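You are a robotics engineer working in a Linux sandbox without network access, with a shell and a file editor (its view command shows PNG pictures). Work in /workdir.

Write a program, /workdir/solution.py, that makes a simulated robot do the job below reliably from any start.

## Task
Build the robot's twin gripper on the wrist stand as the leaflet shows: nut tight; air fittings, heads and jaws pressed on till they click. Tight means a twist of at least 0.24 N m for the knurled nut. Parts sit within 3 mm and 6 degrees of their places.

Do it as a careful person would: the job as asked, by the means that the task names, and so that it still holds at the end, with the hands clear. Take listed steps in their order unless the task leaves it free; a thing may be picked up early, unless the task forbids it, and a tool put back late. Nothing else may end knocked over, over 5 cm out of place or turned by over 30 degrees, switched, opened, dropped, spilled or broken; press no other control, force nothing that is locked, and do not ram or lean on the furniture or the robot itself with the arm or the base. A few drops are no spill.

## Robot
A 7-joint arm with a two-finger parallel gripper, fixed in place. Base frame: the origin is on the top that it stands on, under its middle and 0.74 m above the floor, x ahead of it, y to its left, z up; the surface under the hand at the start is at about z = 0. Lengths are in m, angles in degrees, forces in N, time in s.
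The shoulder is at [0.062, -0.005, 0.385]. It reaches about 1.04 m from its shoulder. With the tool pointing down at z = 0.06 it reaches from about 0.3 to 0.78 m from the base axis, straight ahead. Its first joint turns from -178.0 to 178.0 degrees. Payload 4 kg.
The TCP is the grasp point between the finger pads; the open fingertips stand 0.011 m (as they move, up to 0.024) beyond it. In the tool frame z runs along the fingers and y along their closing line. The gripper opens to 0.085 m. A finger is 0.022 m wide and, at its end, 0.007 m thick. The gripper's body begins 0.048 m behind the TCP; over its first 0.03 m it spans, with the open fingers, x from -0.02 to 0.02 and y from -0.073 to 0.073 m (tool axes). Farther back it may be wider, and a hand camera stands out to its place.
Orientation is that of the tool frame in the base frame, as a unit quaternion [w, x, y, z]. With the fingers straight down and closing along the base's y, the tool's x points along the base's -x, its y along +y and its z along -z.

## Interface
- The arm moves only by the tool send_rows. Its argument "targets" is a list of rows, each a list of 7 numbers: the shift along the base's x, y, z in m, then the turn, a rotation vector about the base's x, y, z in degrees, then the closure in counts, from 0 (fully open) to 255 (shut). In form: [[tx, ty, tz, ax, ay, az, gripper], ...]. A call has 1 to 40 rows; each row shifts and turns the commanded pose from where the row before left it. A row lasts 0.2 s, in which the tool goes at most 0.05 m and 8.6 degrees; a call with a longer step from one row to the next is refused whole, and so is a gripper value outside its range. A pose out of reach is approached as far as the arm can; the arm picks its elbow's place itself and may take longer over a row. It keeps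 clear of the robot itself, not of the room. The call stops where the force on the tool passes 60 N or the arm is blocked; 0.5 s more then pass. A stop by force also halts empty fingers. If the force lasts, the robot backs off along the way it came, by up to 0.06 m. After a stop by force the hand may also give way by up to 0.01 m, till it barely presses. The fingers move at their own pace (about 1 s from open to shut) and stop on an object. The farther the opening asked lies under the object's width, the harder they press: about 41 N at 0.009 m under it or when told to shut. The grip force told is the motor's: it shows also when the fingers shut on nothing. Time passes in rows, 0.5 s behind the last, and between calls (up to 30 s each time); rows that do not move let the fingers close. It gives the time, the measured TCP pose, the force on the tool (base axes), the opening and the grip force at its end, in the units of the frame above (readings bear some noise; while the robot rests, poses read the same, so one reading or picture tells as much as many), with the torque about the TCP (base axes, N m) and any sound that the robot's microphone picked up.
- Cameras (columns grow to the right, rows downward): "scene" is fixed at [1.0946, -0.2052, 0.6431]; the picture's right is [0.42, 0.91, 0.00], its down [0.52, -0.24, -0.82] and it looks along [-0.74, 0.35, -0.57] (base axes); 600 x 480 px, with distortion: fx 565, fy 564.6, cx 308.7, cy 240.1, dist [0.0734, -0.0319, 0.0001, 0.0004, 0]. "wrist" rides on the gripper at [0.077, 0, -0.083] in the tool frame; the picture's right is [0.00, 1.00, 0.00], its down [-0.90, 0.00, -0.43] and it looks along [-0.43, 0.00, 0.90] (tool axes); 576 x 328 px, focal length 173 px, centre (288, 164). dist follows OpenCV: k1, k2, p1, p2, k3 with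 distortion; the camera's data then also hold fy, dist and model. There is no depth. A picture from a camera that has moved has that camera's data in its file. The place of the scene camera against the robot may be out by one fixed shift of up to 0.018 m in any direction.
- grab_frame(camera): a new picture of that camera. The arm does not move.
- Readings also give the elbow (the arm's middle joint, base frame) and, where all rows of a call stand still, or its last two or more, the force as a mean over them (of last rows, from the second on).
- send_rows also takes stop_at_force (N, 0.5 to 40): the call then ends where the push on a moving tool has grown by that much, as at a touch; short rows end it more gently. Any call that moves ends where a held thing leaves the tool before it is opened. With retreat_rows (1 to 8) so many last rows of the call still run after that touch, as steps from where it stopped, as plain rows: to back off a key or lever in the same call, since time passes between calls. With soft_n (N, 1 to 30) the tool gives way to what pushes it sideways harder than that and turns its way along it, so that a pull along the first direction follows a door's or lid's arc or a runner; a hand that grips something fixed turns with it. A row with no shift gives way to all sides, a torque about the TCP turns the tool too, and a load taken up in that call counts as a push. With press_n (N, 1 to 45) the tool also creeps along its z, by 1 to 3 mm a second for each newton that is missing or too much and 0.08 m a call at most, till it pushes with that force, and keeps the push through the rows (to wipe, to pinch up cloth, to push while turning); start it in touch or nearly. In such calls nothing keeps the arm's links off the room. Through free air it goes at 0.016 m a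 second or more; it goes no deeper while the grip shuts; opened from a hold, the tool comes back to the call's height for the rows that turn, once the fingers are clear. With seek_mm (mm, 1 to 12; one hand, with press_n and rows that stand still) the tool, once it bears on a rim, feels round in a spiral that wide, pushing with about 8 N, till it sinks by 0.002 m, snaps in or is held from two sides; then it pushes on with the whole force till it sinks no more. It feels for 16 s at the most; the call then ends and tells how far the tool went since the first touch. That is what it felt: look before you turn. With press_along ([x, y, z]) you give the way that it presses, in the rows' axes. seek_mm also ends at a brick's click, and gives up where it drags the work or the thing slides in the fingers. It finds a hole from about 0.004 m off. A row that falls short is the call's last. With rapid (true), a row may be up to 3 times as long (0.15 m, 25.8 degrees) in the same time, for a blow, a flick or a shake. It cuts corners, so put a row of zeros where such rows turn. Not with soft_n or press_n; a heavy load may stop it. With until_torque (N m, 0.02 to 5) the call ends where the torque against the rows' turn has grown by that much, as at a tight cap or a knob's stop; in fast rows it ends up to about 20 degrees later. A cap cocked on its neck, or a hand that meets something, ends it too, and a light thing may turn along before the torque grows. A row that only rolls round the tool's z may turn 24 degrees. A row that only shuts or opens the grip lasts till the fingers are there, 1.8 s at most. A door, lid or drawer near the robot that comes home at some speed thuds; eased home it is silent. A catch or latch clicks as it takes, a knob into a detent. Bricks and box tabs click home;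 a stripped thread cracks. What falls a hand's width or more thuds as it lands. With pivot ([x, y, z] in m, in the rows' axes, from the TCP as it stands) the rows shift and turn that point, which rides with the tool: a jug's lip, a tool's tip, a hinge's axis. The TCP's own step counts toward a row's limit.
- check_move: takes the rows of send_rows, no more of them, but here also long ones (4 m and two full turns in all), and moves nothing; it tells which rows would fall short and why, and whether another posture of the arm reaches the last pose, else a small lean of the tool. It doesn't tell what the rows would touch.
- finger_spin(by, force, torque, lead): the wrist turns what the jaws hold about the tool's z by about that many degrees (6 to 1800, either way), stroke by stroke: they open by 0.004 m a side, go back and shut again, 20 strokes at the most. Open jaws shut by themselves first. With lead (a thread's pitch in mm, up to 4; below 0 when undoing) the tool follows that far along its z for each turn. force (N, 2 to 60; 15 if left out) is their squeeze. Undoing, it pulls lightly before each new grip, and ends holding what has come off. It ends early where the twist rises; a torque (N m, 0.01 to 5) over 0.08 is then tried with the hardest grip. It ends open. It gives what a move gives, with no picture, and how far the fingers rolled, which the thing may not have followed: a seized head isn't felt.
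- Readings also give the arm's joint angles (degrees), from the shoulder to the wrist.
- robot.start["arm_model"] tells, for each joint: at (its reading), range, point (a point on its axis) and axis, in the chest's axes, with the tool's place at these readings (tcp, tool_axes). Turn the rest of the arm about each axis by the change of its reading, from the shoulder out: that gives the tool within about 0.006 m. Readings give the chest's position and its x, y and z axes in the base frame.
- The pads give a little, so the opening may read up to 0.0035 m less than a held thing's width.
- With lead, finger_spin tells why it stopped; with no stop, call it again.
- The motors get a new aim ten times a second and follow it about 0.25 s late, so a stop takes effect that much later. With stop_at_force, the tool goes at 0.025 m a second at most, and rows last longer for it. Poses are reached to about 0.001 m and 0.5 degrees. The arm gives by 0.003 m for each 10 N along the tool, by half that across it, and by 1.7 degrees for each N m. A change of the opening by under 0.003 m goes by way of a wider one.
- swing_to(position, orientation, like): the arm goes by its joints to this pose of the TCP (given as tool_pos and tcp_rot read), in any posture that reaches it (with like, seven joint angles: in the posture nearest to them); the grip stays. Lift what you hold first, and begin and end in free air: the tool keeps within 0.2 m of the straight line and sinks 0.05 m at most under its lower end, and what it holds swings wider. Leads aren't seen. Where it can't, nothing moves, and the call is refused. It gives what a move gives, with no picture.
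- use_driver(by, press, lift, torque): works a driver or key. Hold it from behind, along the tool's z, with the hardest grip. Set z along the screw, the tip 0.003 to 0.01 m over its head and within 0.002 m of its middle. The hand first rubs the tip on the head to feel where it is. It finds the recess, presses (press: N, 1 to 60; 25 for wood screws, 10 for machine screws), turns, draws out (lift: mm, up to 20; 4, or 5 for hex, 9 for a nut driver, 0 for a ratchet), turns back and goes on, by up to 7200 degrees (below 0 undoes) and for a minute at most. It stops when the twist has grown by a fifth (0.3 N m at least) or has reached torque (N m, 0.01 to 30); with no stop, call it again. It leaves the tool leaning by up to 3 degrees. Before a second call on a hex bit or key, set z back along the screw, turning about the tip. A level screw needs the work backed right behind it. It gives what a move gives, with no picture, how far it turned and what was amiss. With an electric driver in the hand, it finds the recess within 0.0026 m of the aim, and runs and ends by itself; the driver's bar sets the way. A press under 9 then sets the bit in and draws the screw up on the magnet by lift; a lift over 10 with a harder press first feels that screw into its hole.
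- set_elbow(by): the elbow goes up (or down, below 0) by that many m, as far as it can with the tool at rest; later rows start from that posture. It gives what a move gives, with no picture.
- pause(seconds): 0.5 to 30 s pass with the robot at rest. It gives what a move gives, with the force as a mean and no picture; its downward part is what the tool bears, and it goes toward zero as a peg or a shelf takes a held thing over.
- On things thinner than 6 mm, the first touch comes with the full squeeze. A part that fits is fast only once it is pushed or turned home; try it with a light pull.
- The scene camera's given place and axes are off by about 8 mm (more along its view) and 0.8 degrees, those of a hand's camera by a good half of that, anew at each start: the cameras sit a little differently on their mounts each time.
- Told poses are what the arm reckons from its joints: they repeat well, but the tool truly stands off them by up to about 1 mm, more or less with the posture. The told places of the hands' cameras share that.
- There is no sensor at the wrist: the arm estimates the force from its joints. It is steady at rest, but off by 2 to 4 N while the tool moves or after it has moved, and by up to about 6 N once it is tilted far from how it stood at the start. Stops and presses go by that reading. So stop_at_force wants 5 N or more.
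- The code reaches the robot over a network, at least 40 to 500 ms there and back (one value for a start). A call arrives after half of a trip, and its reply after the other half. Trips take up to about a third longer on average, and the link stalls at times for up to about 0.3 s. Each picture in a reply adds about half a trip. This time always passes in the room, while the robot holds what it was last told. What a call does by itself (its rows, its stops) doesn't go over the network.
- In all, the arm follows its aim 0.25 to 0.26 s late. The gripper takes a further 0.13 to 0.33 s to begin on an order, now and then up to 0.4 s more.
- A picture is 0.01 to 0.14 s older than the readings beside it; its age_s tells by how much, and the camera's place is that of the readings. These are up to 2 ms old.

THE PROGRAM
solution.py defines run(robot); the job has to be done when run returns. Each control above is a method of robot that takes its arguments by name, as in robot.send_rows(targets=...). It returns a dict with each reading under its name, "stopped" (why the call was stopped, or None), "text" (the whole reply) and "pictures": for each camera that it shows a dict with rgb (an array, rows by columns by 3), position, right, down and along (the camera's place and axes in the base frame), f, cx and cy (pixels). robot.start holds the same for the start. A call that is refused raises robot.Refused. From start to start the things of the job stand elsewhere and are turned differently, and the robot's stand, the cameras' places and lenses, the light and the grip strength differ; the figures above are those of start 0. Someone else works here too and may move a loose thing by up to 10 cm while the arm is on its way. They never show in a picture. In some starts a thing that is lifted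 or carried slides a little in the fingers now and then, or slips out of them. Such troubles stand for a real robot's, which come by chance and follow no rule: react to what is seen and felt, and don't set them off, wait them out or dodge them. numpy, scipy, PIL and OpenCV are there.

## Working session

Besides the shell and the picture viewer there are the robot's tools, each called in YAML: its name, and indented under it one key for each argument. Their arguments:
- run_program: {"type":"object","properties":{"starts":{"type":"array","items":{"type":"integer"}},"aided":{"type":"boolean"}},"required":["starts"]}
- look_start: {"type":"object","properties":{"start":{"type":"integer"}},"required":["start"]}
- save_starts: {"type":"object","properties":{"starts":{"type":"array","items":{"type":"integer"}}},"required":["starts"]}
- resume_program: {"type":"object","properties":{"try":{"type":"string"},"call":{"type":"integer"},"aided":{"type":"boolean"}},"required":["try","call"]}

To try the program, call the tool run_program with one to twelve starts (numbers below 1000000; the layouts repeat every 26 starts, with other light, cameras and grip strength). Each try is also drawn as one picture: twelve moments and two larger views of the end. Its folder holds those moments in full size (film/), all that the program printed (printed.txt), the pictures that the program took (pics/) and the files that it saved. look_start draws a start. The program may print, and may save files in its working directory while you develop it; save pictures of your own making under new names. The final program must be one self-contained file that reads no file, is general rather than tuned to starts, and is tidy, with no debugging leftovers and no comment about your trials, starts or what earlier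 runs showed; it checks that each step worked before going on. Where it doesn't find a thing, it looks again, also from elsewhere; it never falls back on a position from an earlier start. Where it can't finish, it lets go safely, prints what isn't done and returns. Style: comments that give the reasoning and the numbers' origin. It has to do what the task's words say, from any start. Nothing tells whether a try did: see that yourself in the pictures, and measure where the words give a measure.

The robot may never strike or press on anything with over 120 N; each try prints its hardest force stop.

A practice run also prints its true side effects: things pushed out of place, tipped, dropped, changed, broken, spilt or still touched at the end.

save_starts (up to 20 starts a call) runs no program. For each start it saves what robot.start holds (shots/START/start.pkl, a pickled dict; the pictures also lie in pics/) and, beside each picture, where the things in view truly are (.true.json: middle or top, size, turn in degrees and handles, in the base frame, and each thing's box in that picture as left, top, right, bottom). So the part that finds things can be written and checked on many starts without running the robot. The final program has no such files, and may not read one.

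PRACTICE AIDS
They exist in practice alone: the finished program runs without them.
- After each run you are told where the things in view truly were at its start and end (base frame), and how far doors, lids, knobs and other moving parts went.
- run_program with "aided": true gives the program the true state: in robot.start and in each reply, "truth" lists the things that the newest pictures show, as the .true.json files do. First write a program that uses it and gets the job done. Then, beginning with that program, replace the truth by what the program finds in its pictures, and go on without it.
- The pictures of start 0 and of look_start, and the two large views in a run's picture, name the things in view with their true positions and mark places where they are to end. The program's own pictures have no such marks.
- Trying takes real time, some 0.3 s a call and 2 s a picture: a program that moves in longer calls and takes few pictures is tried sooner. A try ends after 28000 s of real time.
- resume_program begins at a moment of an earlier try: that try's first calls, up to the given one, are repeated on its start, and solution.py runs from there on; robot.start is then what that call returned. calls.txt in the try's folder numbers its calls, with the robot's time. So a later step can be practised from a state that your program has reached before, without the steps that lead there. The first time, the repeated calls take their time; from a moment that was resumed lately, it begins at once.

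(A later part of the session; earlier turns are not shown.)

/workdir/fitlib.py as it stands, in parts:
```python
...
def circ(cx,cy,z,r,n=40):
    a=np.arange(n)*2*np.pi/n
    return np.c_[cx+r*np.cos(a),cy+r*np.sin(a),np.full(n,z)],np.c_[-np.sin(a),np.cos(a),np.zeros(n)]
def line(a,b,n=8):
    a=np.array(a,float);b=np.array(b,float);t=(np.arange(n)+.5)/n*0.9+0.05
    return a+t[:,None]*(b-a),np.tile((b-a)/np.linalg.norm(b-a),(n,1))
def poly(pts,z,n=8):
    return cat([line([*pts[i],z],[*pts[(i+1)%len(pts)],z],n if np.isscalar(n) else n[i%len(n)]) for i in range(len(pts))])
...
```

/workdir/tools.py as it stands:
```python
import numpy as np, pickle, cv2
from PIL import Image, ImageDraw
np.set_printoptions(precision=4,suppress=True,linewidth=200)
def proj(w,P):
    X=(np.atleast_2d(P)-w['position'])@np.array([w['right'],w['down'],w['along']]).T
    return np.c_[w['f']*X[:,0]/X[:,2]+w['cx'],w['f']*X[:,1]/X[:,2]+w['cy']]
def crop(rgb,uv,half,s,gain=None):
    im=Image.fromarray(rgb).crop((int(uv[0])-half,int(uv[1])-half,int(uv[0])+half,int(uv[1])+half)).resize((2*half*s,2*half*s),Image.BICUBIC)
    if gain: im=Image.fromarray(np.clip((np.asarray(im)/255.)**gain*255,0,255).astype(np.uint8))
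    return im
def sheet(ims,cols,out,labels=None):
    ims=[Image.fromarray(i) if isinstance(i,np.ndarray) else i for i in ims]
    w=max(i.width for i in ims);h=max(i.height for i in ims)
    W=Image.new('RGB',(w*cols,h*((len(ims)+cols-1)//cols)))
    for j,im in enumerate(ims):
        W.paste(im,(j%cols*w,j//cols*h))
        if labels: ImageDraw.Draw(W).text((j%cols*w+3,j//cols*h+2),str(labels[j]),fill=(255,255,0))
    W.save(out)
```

View /workdir/v/a.png

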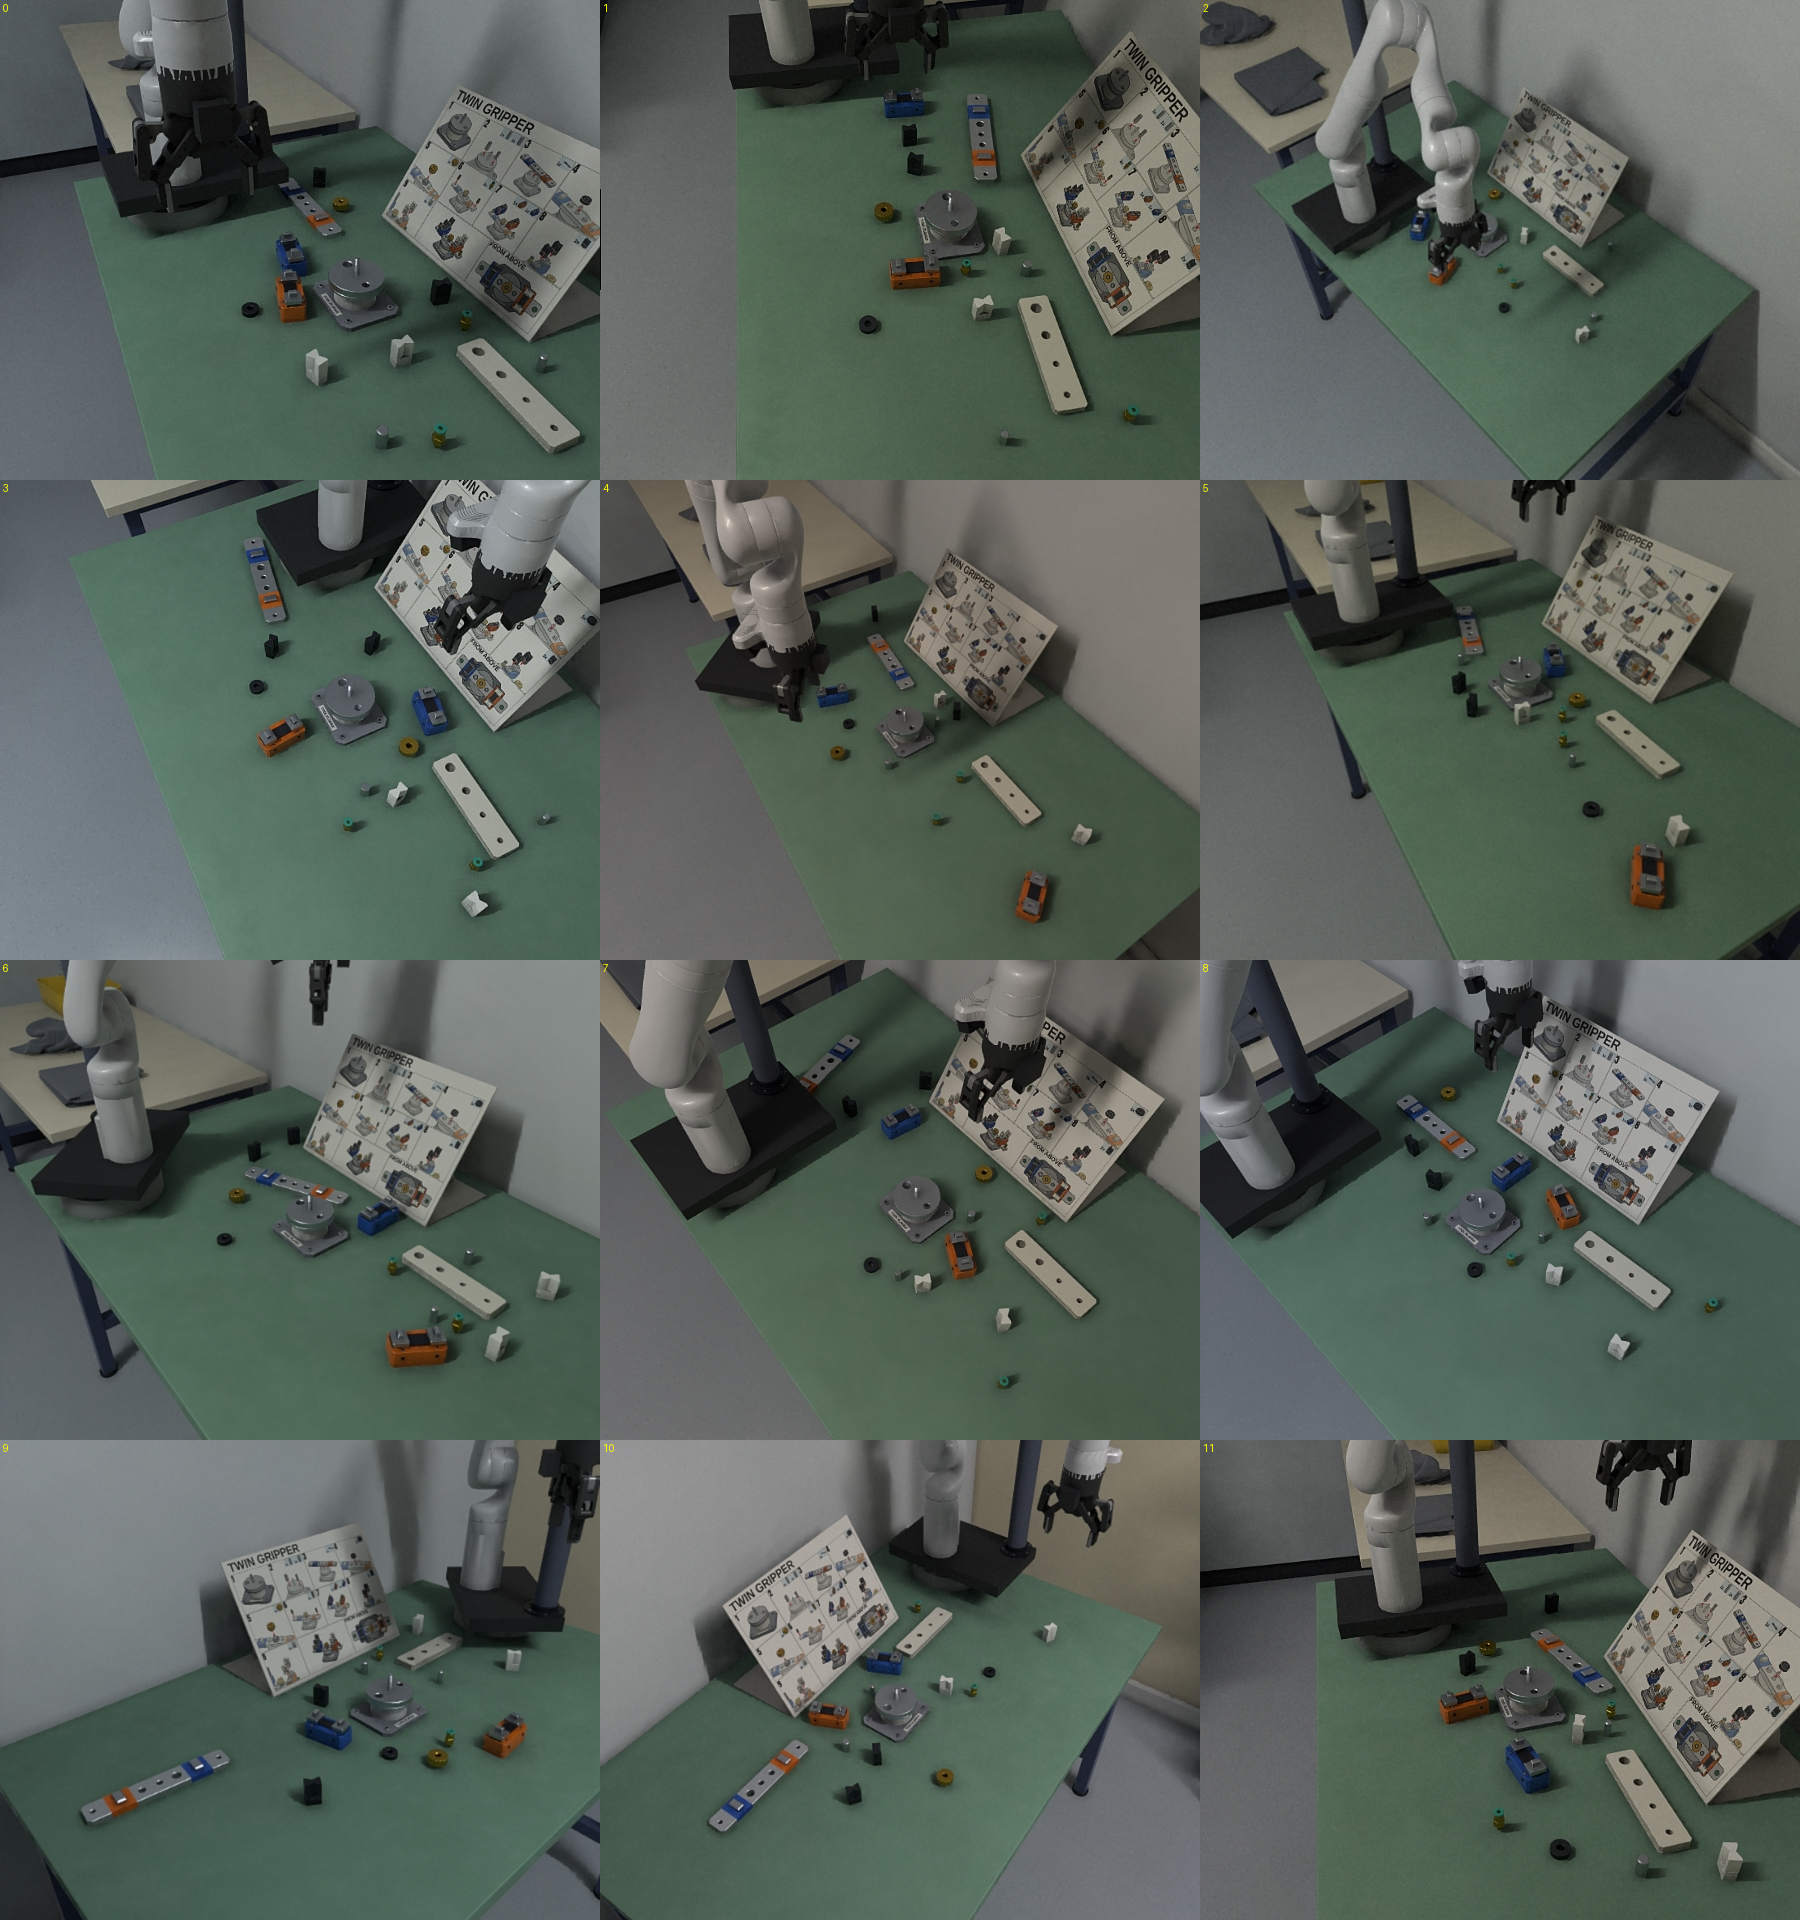

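View /workdir/v/b.png

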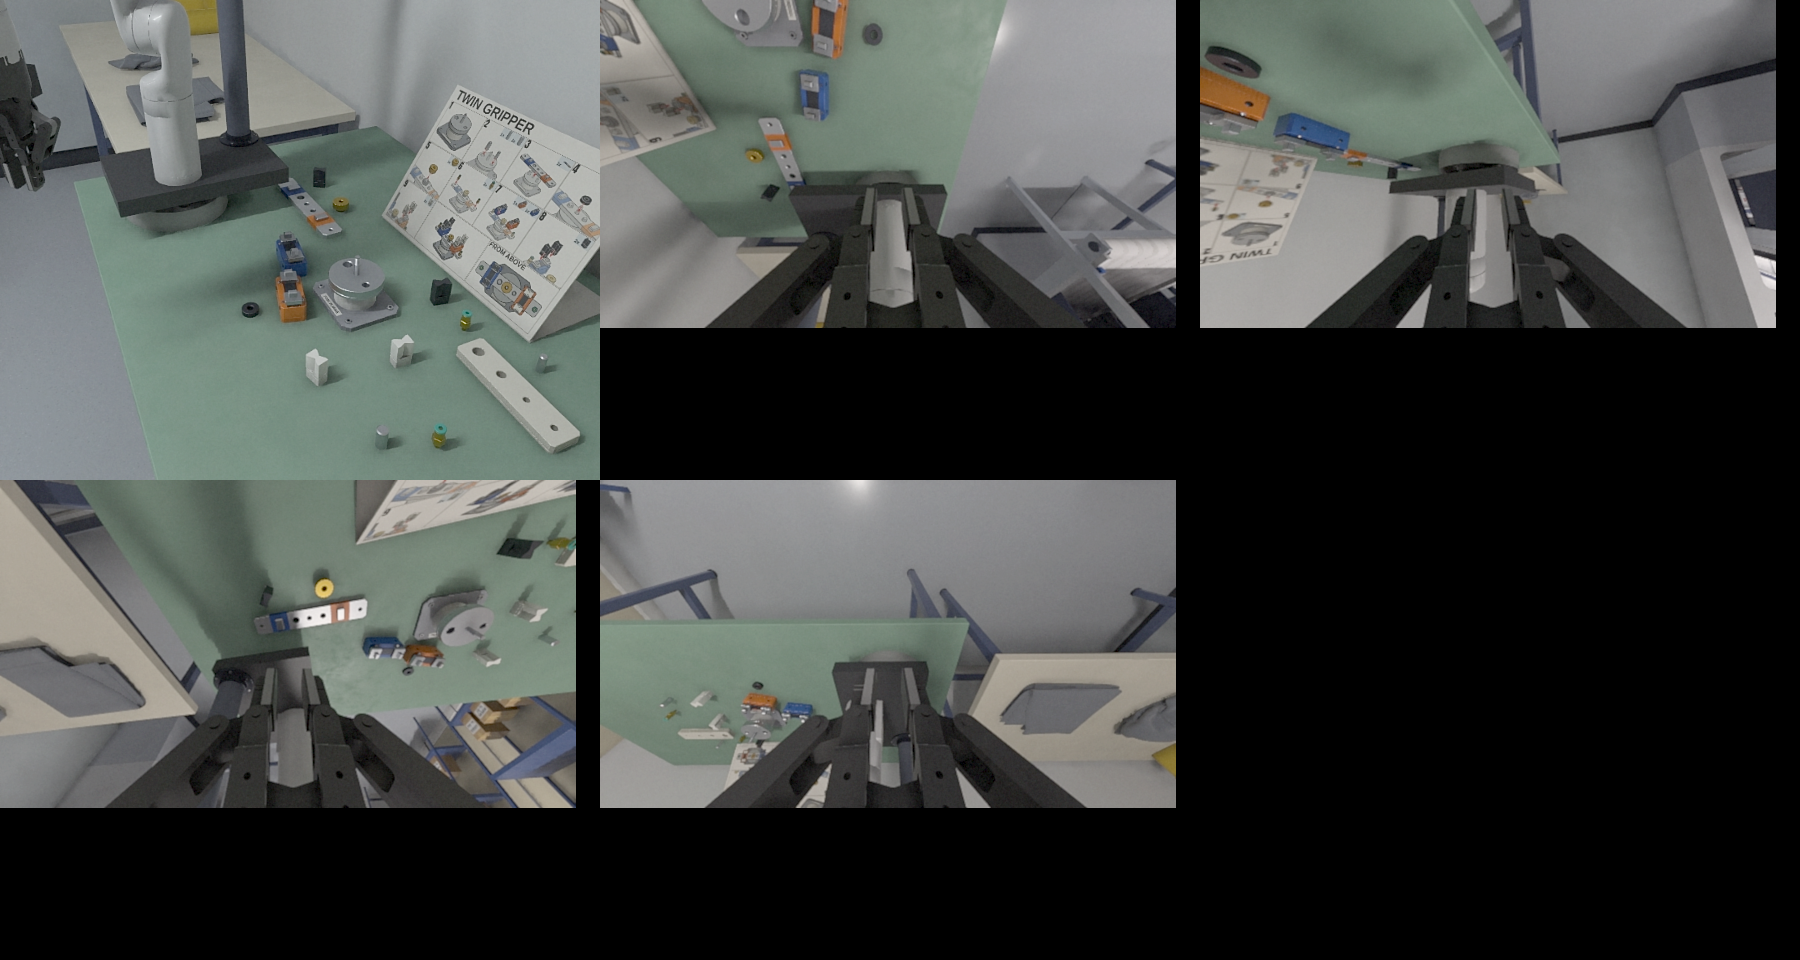

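```bash
cd /workdir; cat > /tmp/a.py <<'E'
import sys; sys.path.insert(0,'/workdir')
from tools import *
def pjs(w,P):
    X=(np.atleast_2d(P)-w['position'])@np.array([w['right'],w['down'],w['along']]).T
    x=X[:,:2]/X[:,2:];r2=(x*x).sum(1,keepdims=True)
    if 'dist' in w: x=x*(1+w['dist'][0]*r2+w['dist'][1]*r2*r2)
    return x*[w['f'],w.get('fy',w['f'])]+[w['cx'],w['cy']]
ims=[]
for s in list(range(12,26))+[26]:
    d=pickle.load(open(f'shots/{s}/start.pkl','rb'))
    w=d['pictures']['scene']
    im=Image.fromarray(((w['rgb']/255.)**.7*255).astype('u1'));D=ImageDraw.Draw(im)
    for z in (0.07,0.10):
        uv=pjs(w,np.array([[.12,-.12,z],[.12,.22,z],[-.08,.22,z],[-.08,-.12,z],[.12,-.12,z]]))
        D.line([tuple(u) for u in uv],fill=(255,0,0))
    ims.append(im)
sheet(ims,3,'v/a.png',list(range(12,27)))
E
python /tmp/a.py
```

```text
(no output)
```

View /workdir/v/a.png

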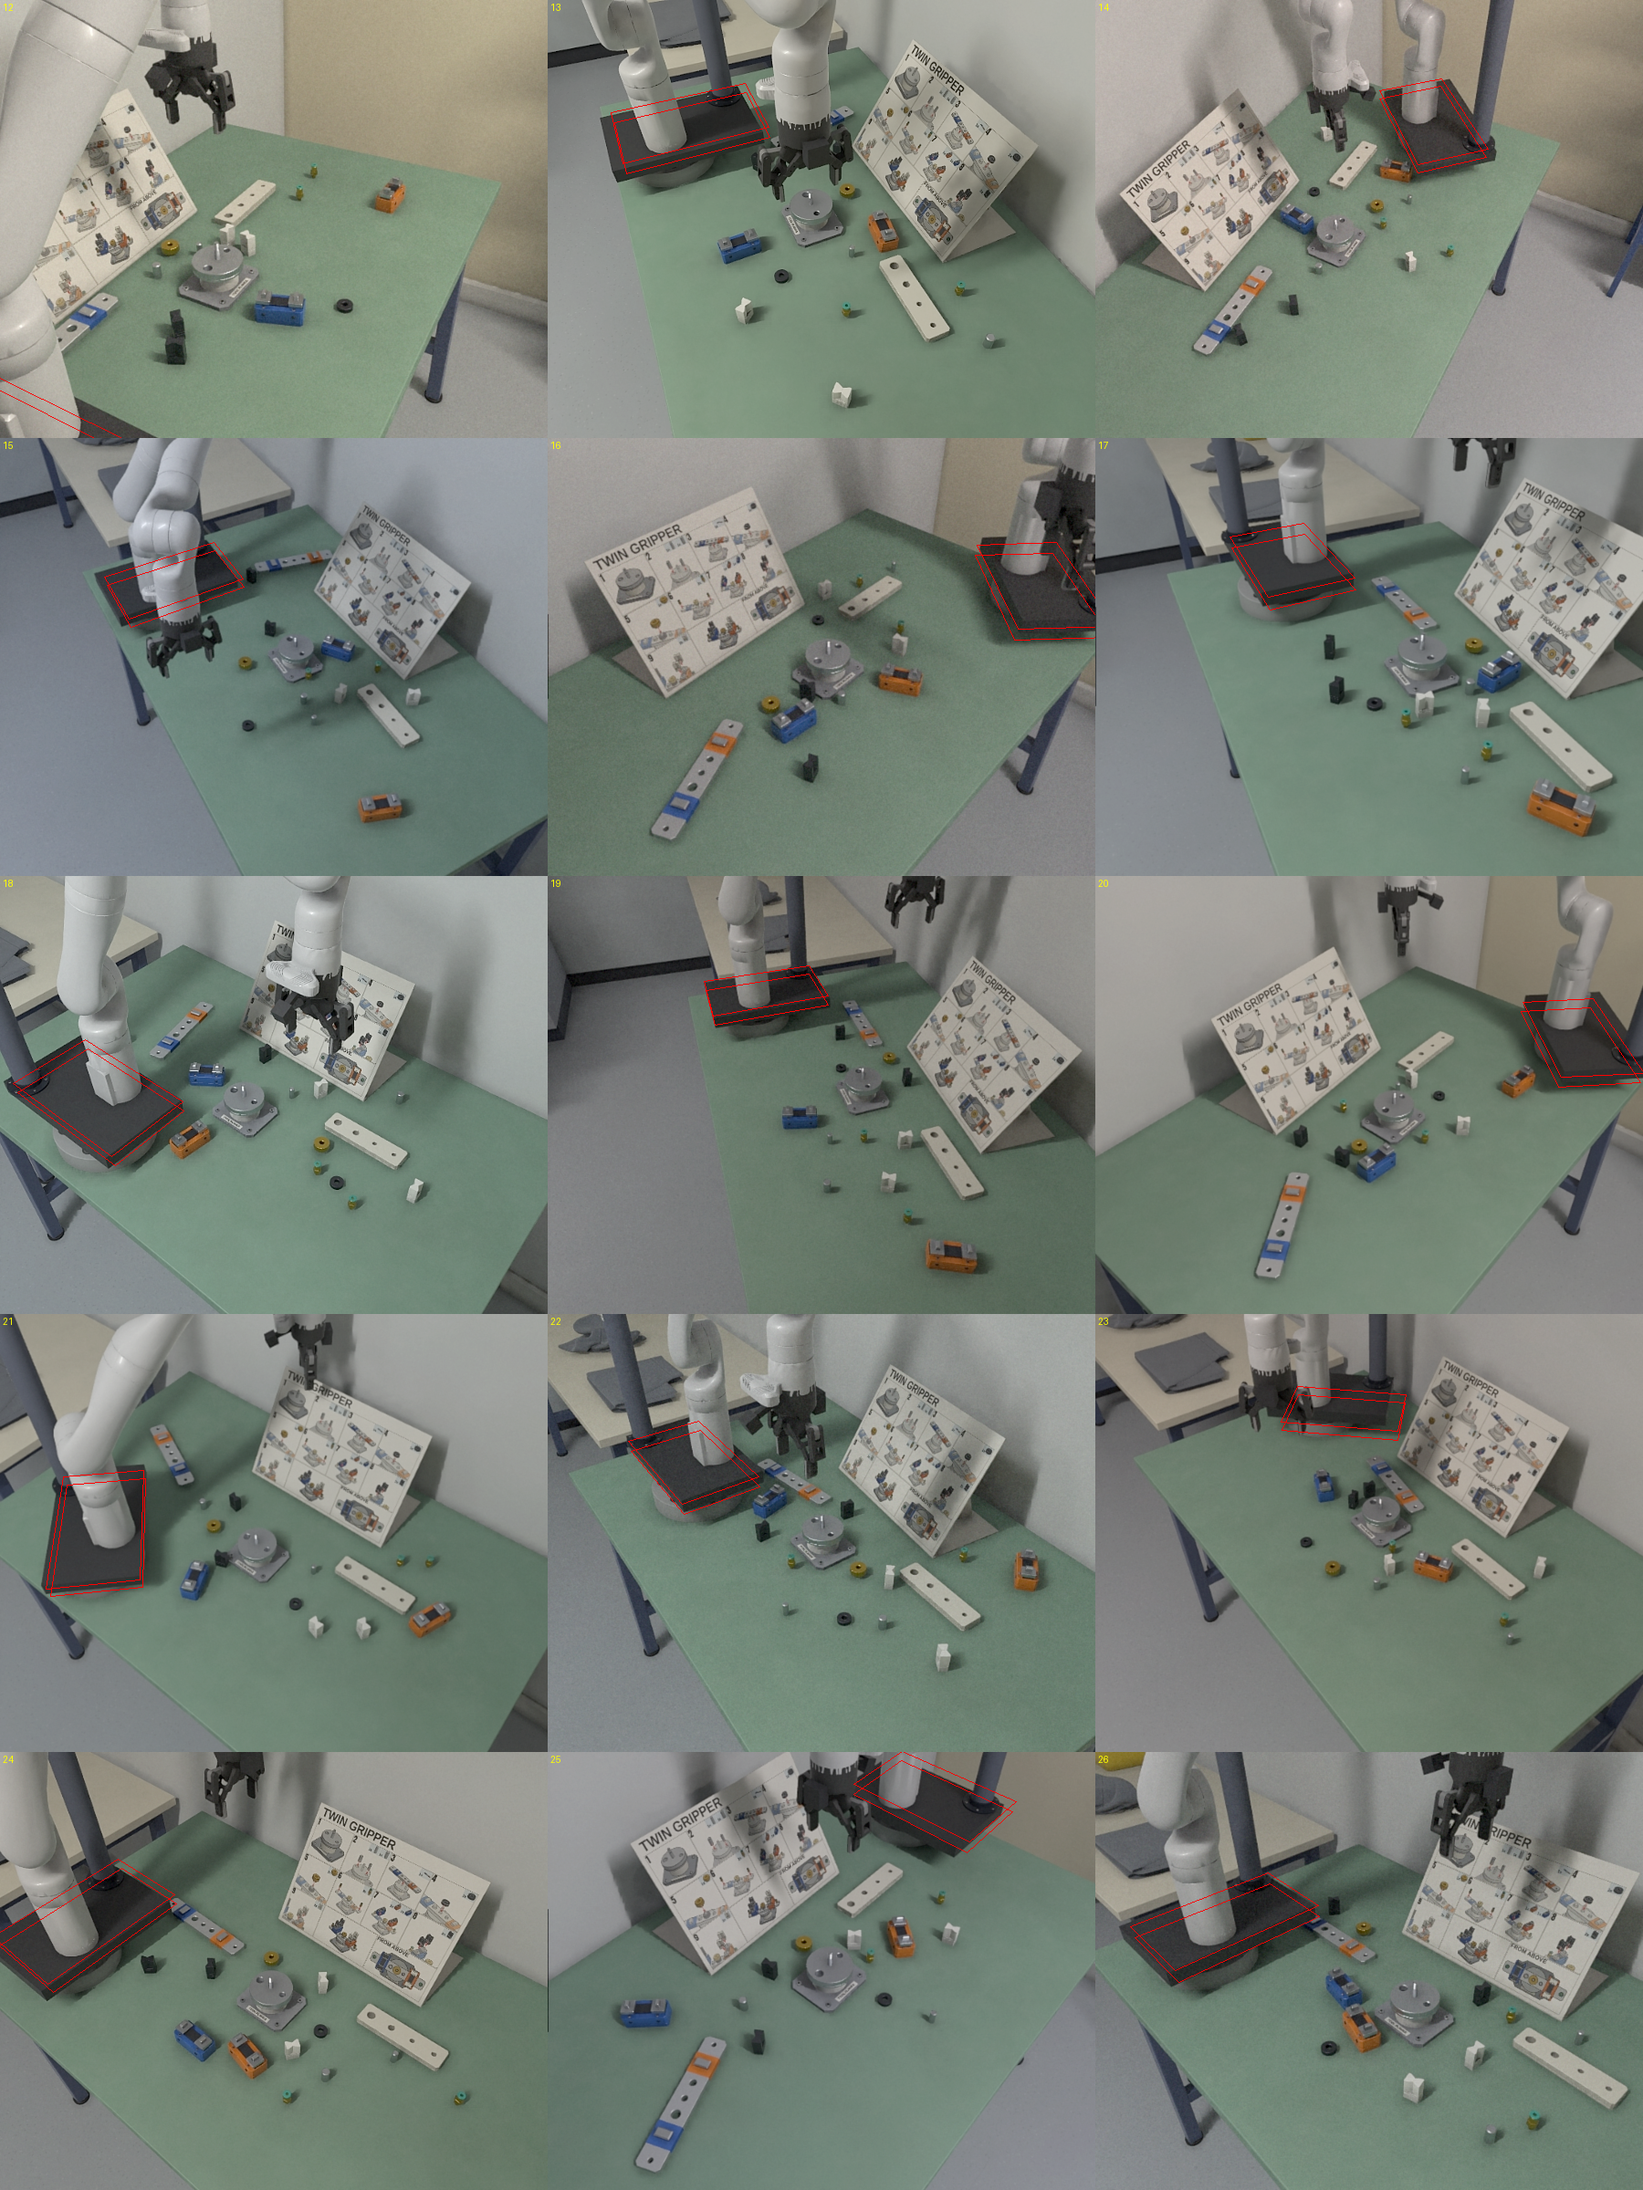

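```bash
cd /workdir; cat > m4.py <<'E'
from fitlib import *
def pjs(w,P):
    X=(np.atleast_2d(P)-w['position'])@np.array([w['right'],w['down'],w['along']]).T
    x=X[:,:2]/X[:,2:];r2=(x*x).sum(1,keepdims=True)
    if 'dist' in w: x=x*(1+w['dist'][0]*r2+w['dist'][1]*r2*r2)
    return x*[w['f'],w.get('fy',w['f'])]+[w['cx'],w['cy']]
import sys
x0,x1,y0,y1,z0,z1,px,py,pr=eval(sys.argv[1])
L=[l for f in('runs/010_start0','runs/006_start13') for l in pickle.load(open(f+'/log.pkl','rb')) if l['tag']=='plate']
W=[l['pic'] for l in L]+[pickle.load(open(f'shots/{s}/start.pkl','rb'))['pictures']['scene'] for s in (7,18,21,24,9)]
ims=[]
for w in W:
    im=Image.fromarray(((w['rgb']/255.)**.5*255).astype('u1'));im=im.resize((im.width*2,im.height*2),Image.BICUBIC);D=ImageDraw.Draw(im)
    for z in (z0,z1):
        P,_=poly([(x0,y0),(x1,y0),(x1,y1),(x0,y1)],z,30)
        for u in pjs(w,P)*2: D.rectangle([u[0]-1,u[1]-1,u[0],u[1]],fill=(255,0,0))
    for z in (z1,.2,.3,.4,.5):
        P,_=circ(px,py,z,pr,16)
        for u in pjs(w,P)*2: D.rectangle([u[0]-1,u[1]-1,u[0],u[1]],fill=(255,255,0))
    P,_=circ(0,0,0,0.10,40)
    for u in pjs(w,P)*2: D.rectangle([u[0]-1,u[1]-1,u[0],u[1]],fill=(0,255,255))
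    c=pjs(w,[0.02,0.05,0.1])[0]*2
    ims.append(im.crop((int(c[0])-300,int(c[1])-250,int(c[0])+300,int(c[1])+200)))
sheet(ims,3,'v/a.png')
E
python m4.py "-.10,.12,-.135,.22,.07,.10,-.06,.17,.025"
```

```text
(no output)
```

View /workdir/v/a.png

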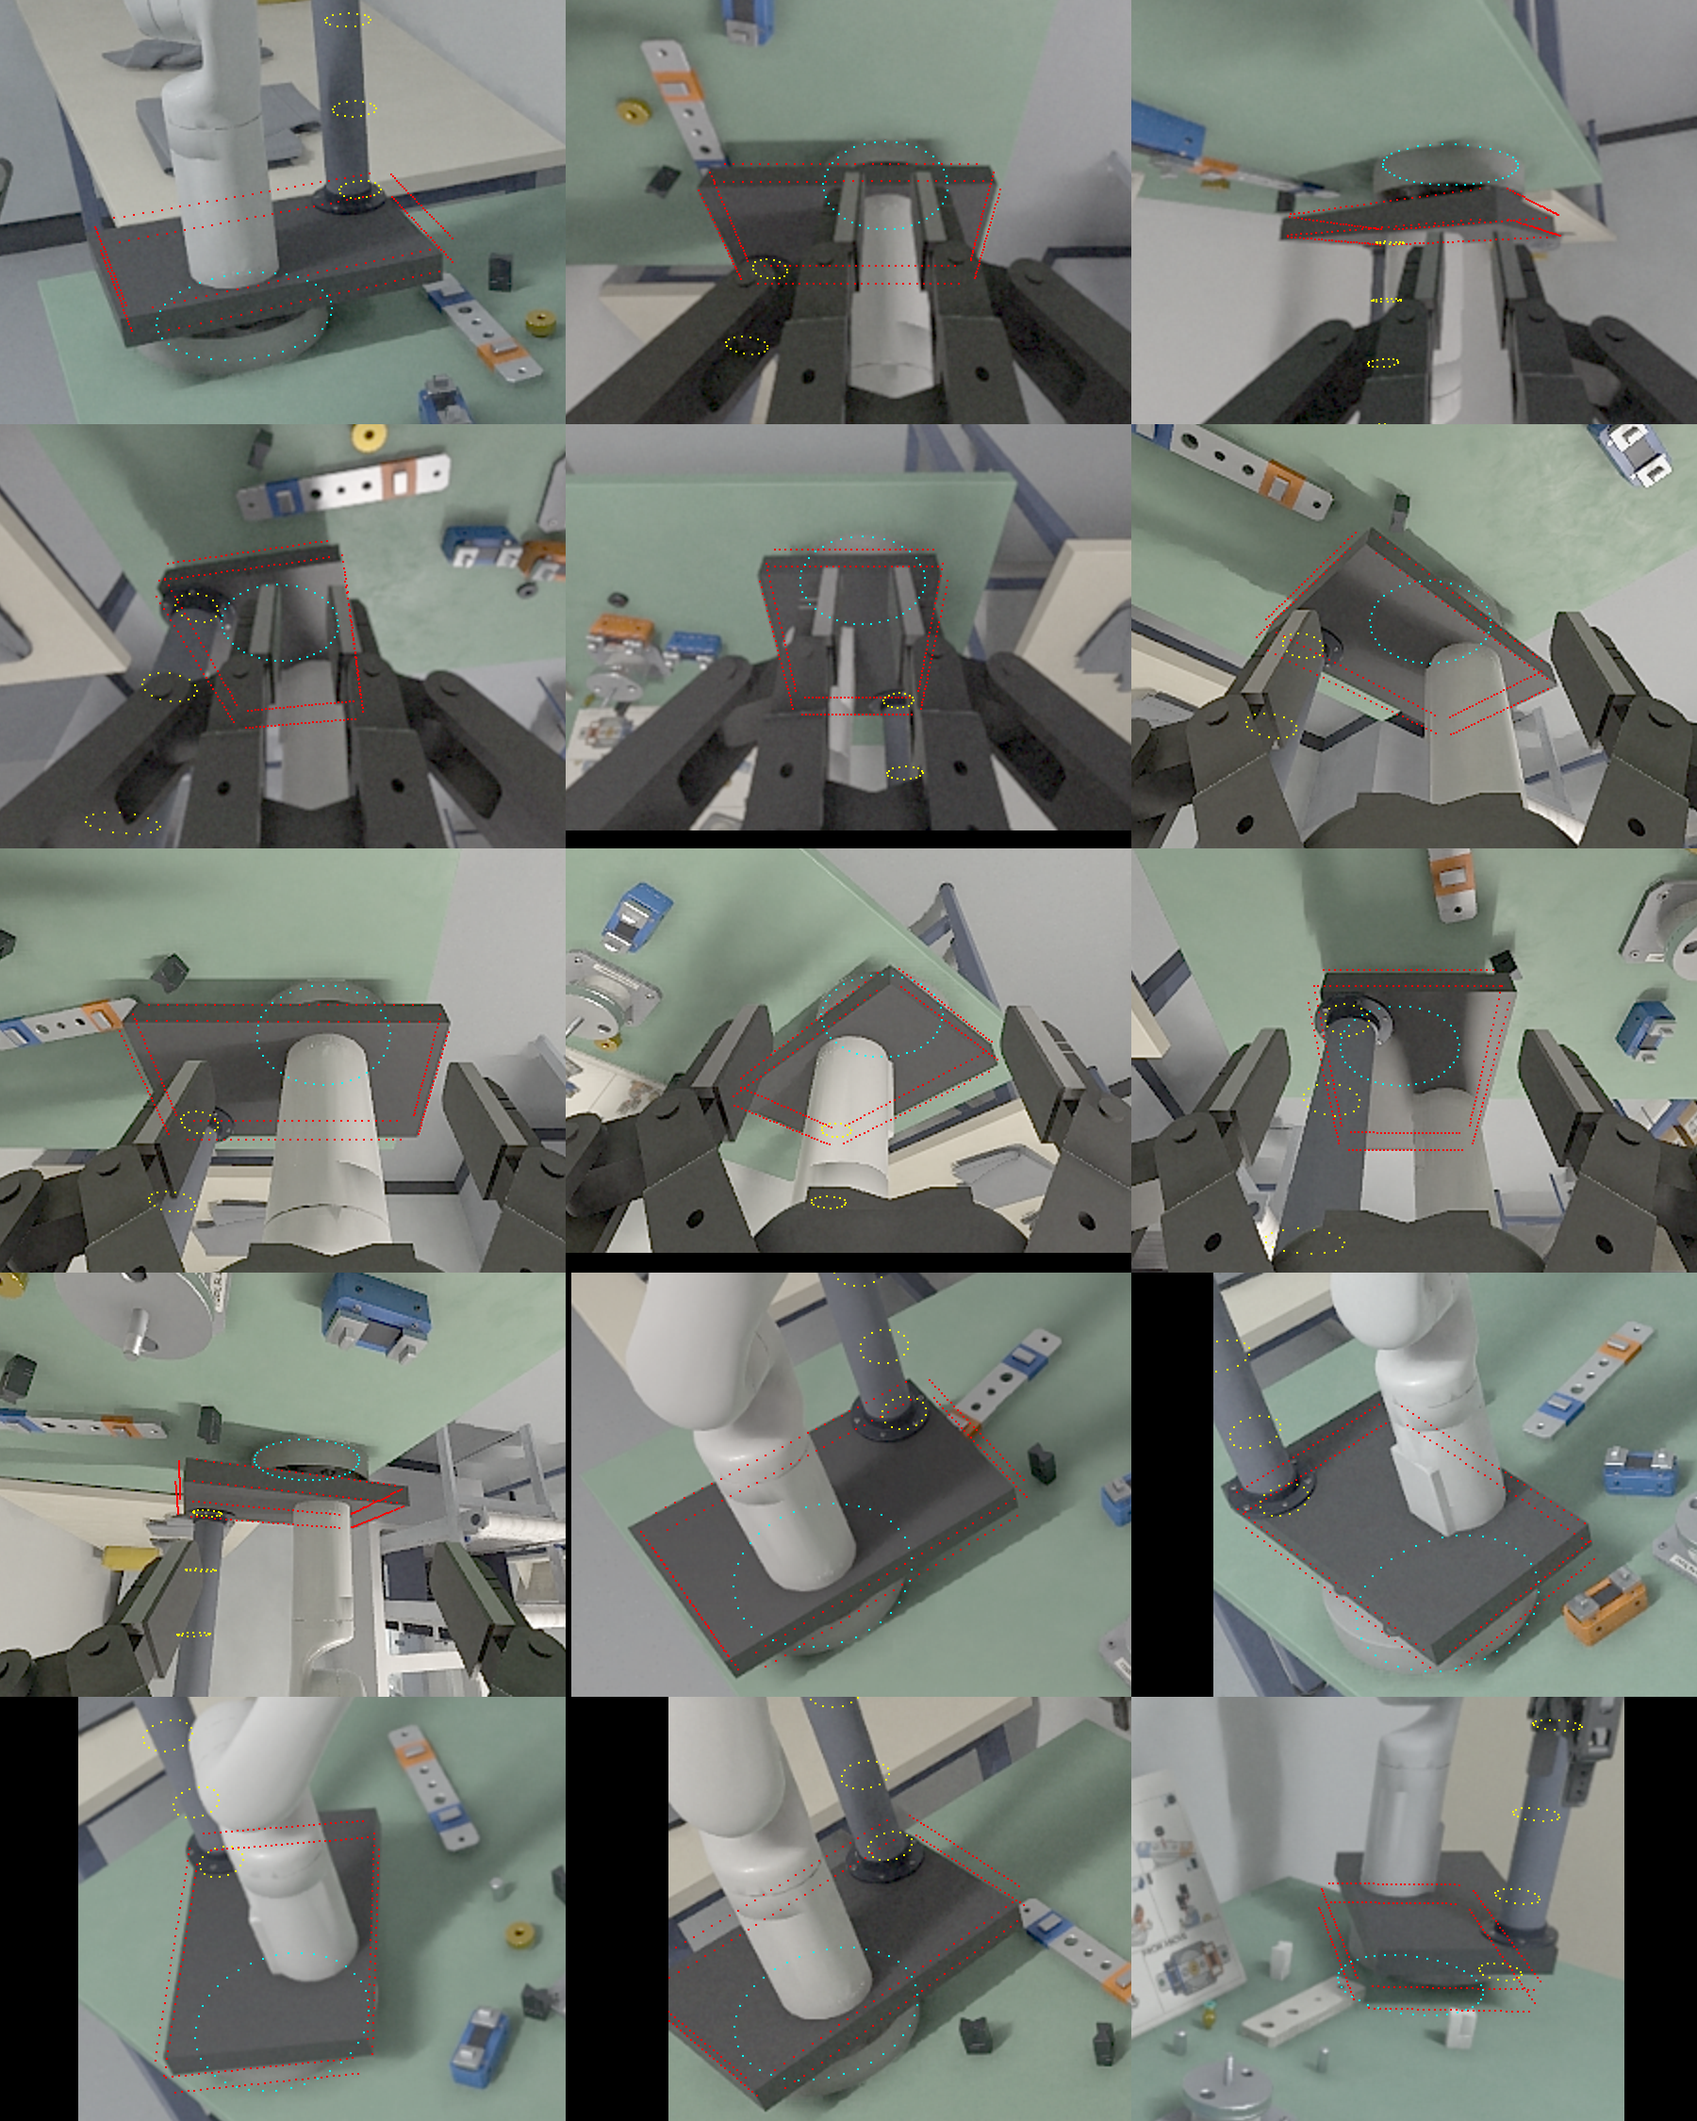

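```bash
cd /workdir; cat > /tmp/a.py <<'E'
import sys; sys.path.insert(0,'/workdir')
from tools import *
import json
for s in range(0,40):
    d=pickle.load(open(f'shots/{s}/start.pkl','rb'))
    t=json.load(open(f'shots/{s}/pics/000_scene.true.json'))['things']
    w=d['pictures']['scene']
    print(s,d['chest position'],np.round(d['chest axes'][0],3),d['tool_pos'],min(x['foot_top_z'][0] for x in t),len(t),np.round(d['arm_model']['point'][0],3),np.round(d['arm_model']['point'][1],3),w['position'],w['rgb'].shape,round(w['f']),d['pictures']['wrist']['f'],d['pictures']['wrist']['rgb'].shape)
E
python /tmp/a.py
```

```text
0 [-0.0, -0.0, 0.3848] [ 1. -0.  0.] [0.5395, -0.0636, 0.3246] 0.0 13 [ 0.06   0.    -0.128] [ 0.062 -0.005  0.   ] [ 1.0946 -0.2052  0.6431] (480, 600, 3) 565 172.9 (328, 576, 3)
1 [0.0001, 0.0, 0.3848] [1. 0. 0.] [0.4171, 0.1632, 0.3092] 0.0 13 [ 0.06   0.    -0.128] [ 0.059 -0.005  0.   ] [1.1475 0.0433 0.8716] (480, 600, 3) 584 172.9 (328, 576, 3)
2 [0.0001, 0.0001, 0.3849] [ 1. -0.  0.] [0.543, -0.0189, 0.3583] 0.0 11 [ 0.06   0.    -0.128] [ 0.062 -0.005  0.   ] [ 1.251  -0.5523  1.4707] (480, 600, 3) 646 172.9 (328, 576, 3)
3 [0.0001, 0.0001, 0.3848] [ 1. -0.  0.] [0.5413, -0.0494, 0.3446] 0.0 15 [ 0.06   0.    -0.128] [ 0.062 -0.005  0.   ] [ 0.8681 -0.4535  0.9627] (480, 600, 3) 562 172.9 (328, 576, 3)
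4 [0.0, -0.0, 0.3849] [1. 0. 0.] [0.3202, -0.3196, 0.3301] 0.0 13 [ 0.06   0.    -0.128] [ 0.056 -0.004  0.   ] [ 0.6188 -0.841   0.9498] (480, 600, 3) 454 172.9 (328, 576, 3)
5 [-0.0002, -0.0002, 0.3849] [ 1. -0.  0.] [0.2319, 0.3971, 0.322] 0.0 14 [ 0.06   0.    -0.128] [ 0.065 -0.003  0.   ] [ 1.1911 -0.2426  0.7001] (480, 600, 3) 504 172.9 (328, 576, 3)
6 [0.0001, 0.0, 0.3848] [1. 0. 0.] [0.4546, 0.0967, 0.3803] 0.0 14 [ 0.06   0.    -0.128] [ 0.058 -0.005  0.   ] [ 0.5535 -0.9959  0.6846] (480, 600, 3) 551 172.9 (328, 576, 3)
7 [-0.0001, -0.0, 0.3849] [ 1. -0.  0.] [0.4196, 0.3451, 0.3308] 0.0 15 [ 0.06   0.    -0.128] [ 0.063 -0.004  0.   ] [ 0.7642 -0.1251  0.99  ] (480, 600, 3) 545 172.9 (328, 576, 3)
8 [-0.0001, -0.0, 0.3848] [ 1. -0.  0.] [0.3256, 0.4069, 0.2983] 0.0 14 [ 0.06   0.    -0.128] [ 0.064 -0.003  0.   ] [ 0.8871 -0.1395  0.9283] (480, 600, 3) 533 172.9 (328, 576, 3)
9 [0.0001, -0.0001, 0.3847] [1. 0. 0.] [0.0457, 0.4576, 0.3768] 0.0 13 [ 0.06   0.    -0.128] [ 0.065 -0.     0.   ] [0.408  1.4329 0.6838] (480, 600, 3) 570 172.9 (328, 576, 3)
10 [-0.0001, -0.0001, 0.3848] [1. 0. 0.] [0.2152, 0.4044, 0.3818] 0.0 13 [ 0.06   0.    -0.128] [ 0.065 -0.002  0.   ] [1.319  0.7871 1.1266] (480, 600, 3) 646 172.9 (328, 576, 3)
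11 [-0.0001, 0.0001, 0.3847] [1. 0. 0.] [0.3182, 0.3859, 0.3631] 0.0 14 [ 0.06   0.    -0.128] [ 0.064 -0.003  0.   ] [ 1.1492 -0.0627  0.6915] (480, 600, 3) 570 172.9 (328, 576, 3)
12 [-0.0, 0.0, 0.3847] [ 1. -0.  0.] [0.5366, 0.0917, 0.3074] 0.0 15 [ 0.06   0.    -0.128] [ 0.058 -0.005  0.   ] [-0.2062 -0.484   0.7171] (480, 600, 3) 646 172.9 (328, 576, 3)
13 [0.0002, -0.0003, 0.385] [1. 0. 0.] [0.5194, 0.1777, 0.295] 0.0 15 [ 0.06   0.    -0.128] [ 0.06  -0.005  0.   ] [ 1.0521 -0.0164  0.8503] (480, 600, 3) 538 172.9 (328, 576, 3)
14 [-0.0001, -0.0001, 0.3849] [1. 0. 0.] [0.3509, 0.2312, 0.2797] 0.0 15 [ 0.06   0.    -0.128] [ 0.062 -0.005  0.   ] [0.5651 1.2808 1.1771] (480, 600, 3) 646 172.9 (328, 576, 3)
15 [-0.0001, -0.0001, 0.3846] [ 1. -0.  0.] [0.5352, -0.0944, 0.2963] 0.0 13 [ 0.06   0.    -0.128] [ 0.062 -0.005  0.   ] [ 1.3196 -0.335   1.1756] (480, 600, 3) 646 172.9 (328, 576, 3)
16 [0.0, -0.0, 0.3848] [1. 0. 0.] [0.1935, 0.4167, 0.3662] 0.0 13 [ 0.06   0.    -0.128] [ 0.065 -0.002  0.   ] [0.5488 1.0695 0.8045] (480, 600, 3) 584 172.9 (328, 576, 3)
17 [0.0001, -0.0002, 0.3848] [ 1. -0.  0.] [0.2192, -0.404, 0.385] 0.0 14 [ 0.06   0.    -0.128] [ 0.055 -0.002  0.   ] [-0.301  -1.108   0.6732] (480, 600, 3) 587 172.9 (328, 576, 3)
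18 [0.0001, -0.0001, 0.3848] [ 1. -0.  0.] [0.1987, -0.4149, 0.3836] 0.0 14 [ 0.06   0.    -0.128] [ 0.055 -0.002  0.   ] [-0.4538 -0.8664  1.0593] (480, 600, 3) 646 172.9 (328, 576, 3)
19 [-0.0001, 0.0001, 0.3848] [ 1. -0.  0.] [0.228, 0.3996, 0.3471] 0.0 14 [ 0.06   0.    -0.128] [ 0.065 -0.002  0.   ] [ 1.2345 -0.1472  0.8037] (480, 600, 3) 489 172.9 (328, 576, 3)
20 [-0.0, -0.0, 0.3848] [1. 0. 0.] [0.4901, -0.0255, 0.3247] 0.0 15 [ 0.06   0.    -0.128] [ 0.063 -0.005  0.   ] [0.6406 1.2792 0.9793] (480, 600, 3) 646 172.9 (328, 576, 3)
21 [-0.0001, 0.0001, 0.3849] [1. 0. 0.] [0.5394, 0.2582, 0.3115] 0.0 14 [ 0.06   0.    -0.128] [ 0.061 -0.005  0.   ] [ 0.3447 -0.8879  1.1961] (480, 600, 3) 646 172.9 (328, 576, 3)
22 [0.0001, -0.0, 0.3847] [ 1. -0.  0.] [0.0302, -0.4437, 0.3308] 0.0 14 [ 0.06   0.    -0.128] [0.055 0.    0.   ] [-0.4223 -1.2113  0.9006] (480, 600, 3) 646 172.9 (328, 576, 3)
23 [0.0, 0.0002, 0.3847] [1. 0. 0.] [0.5419, 0.0392, 0.3357] 0.0 13 [ 0.06   0.    -0.128] [ 0.058 -0.005  0.   ] [1.5176 0.362  1.0499] (480, 600, 3) 646 172.9 (328, 576, 3)
24 [0.0001, -0.0001, 0.385] [ 1. -0.  0.] [0.2314, 0.3544, 0.3402] 0.0 14 [ 0.06   0.    -0.128] [ 0.065 -0.003  0.   ] [ 0.8812 -0.3033  0.9265] (480, 600, 3) 558 172.9 (328, 576, 3)
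25 [-0.0, -0.0, 0.3849] [1. 0. 0.] [0.471, 0.1408, 0.298] 0.0 15 [ 0.06   0.    -0.128] [ 0.059 -0.005  0.   ] [1.0621 0.6333 0.8953] (480, 600, 3) 591 172.9 (328, 576, 3)
26 [0.0001, 0.0, 0.3849] [ 1. -0.  0.] [0.4727, 0.2677, 0.3581] 0.0 15 [ 0.06   0.    -0.128] [ 0.062 -0.005  0.   ] [ 0.9411 -0.3591  0.729 ] (480, 600, 3) 568 172.9 (328, 576, 3)
27 [-0.0001, 0.0002, 0.3848] [1. 0. 0.] [0.5292, 0.1315, 0.3285] 0.0 13 [ 0.06   0.    -0.128] [ 0.059 -0.005  0.   ] [ 1.2633 -0.1951  0.6366] (480, 600, 3) 575 172.9 (328, 576, 3)
28 [0.0002, 0.0, 0.3848] [1. 0. 0.] [0.4026, 0.1802, 0.3641] 0.0 14 [ 0.06   0.    -0.128] [ 0.059 -0.005  0.   ] [ 0.8544 -0.2996  0.8766] (480, 600, 3) 646 172.9 (328, 576, 3)
29 [0.0, 0.0, 0.3847] [ 1. -0.  0.] [0.2056, -0.4428, 0.322] 0.0 13 [ 0.06   0.    -0.128] [ 0.055 -0.002  0.   ] [ 0.8063 -0.6468  0.9221] (480, 600, 3) 600 172.9 (328, 576, 3)
30 [-0.0002, 0.0, 0.3848] [1. 0. 0.] [0.2967, -0.4549, 0.3132] 0.0 13 [ 0.06   0.    -0.128] [ 0.055 -0.003  0.   ] [ 0.6206 -0.9712  0.8107] (480, 600, 3) 509 172.9 (328, 576, 3)
31 [0.0, 0.0, 0.3847] [ 1. -0.  0.] [0.2929, 0.3542, 0.3576] 0.0 14 [ 0.06   0.    -0.128] [ 0.064 -0.003  0.   ] [ 1.0969 -0.0128  0.9175] (480, 600, 3) 442 172.9 (328, 576, 3)
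32 [0.0, -0.0, 0.3848] [1. 0. 0.] [0.5018, -0.2093, 0.3008] 0.0 15 [ 0.06   0.    -0.128] [ 0.06  -0.005  0.   ] [ 0.6829 -1.2115  0.9593] (480, 600, 3) 646 172.9 (328, 576, 3)
33 [0.0, 0.0002, 0.3847] [ 1. -0.  0.] [0.4533, 0.3003, 0.3879] 0.0 15 [ 0.06   0.    -0.128] [ 0.063 -0.005  0.   ] [ 0.9818 -0.0788  0.8278] (480, 600, 3) 519 172.9 (328, 576, 3)
34 [-0.0, -0.0, 0.3847] [ 1. -0.  0.] [0.4483, 0.2776, 0.3318] 0.0 15 [ 0.06   0.    -0.128] [ 0.062 -0.005  0.   ] [ 1.1426 -0.0116  0.7419] (480, 600, 3) 571 172.9 (328, 576, 3)
35 [-0.0001, -0.0001, 0.3848] [1. 0. 0.] [0.0036, 0.4721, 0.3339] 0.0 13 [ 0.06   0.    -0.128] [0.065 0.    0.   ] [0.4989 1.1935 0.9511] (480, 600, 3) 590 172.9 (328, 576, 3)
36 [-0.0002, 0.0, 0.3848] [1. 0. 0.] [0.4594, 0.0231, 0.3872] 0.0 15 [ 0.06   0.    -0.128] [ 0.056 -0.004  0.   ] [1.296  0.6735 0.6496] (480, 600, 3) 551 172.9 (328, 576, 3)
37 [-0.0, 0.0001, 0.3848] [ 1. -0.  0.] [0.5139, 0.2156, 0.3385] 0.0 15 [ 0.06   0.    -0.128] [ 0.061 -0.005  0.   ] [ 0.8432 -0.2163  0.9336] (480, 600, 3) 506 172.9 (328, 576, 3)
38 [0.0, 0.0, 0.3847] [ 1. -0.  0.] [0.466, -0.2798, 0.3811] 0.0 13 [ 0.06   0.    -0.128] [ 0.058 -0.005  0.   ] [ 1.061  -0.5433  0.9188] (480, 600, 3) 588 172.9 (328, 576, 3)
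39 [-0.0, -0.0001, 0.3849] [ 1. -0.  0.] [0.299, 0.3492, 0.3782] 0.0 14 [ 0.06   0.    -0.128] [ 0.064 -0.003  0.   ] [1.0557 0.0049 0.8532] (480, 600, 3) 536 172.9 (328, 576, 3)
```

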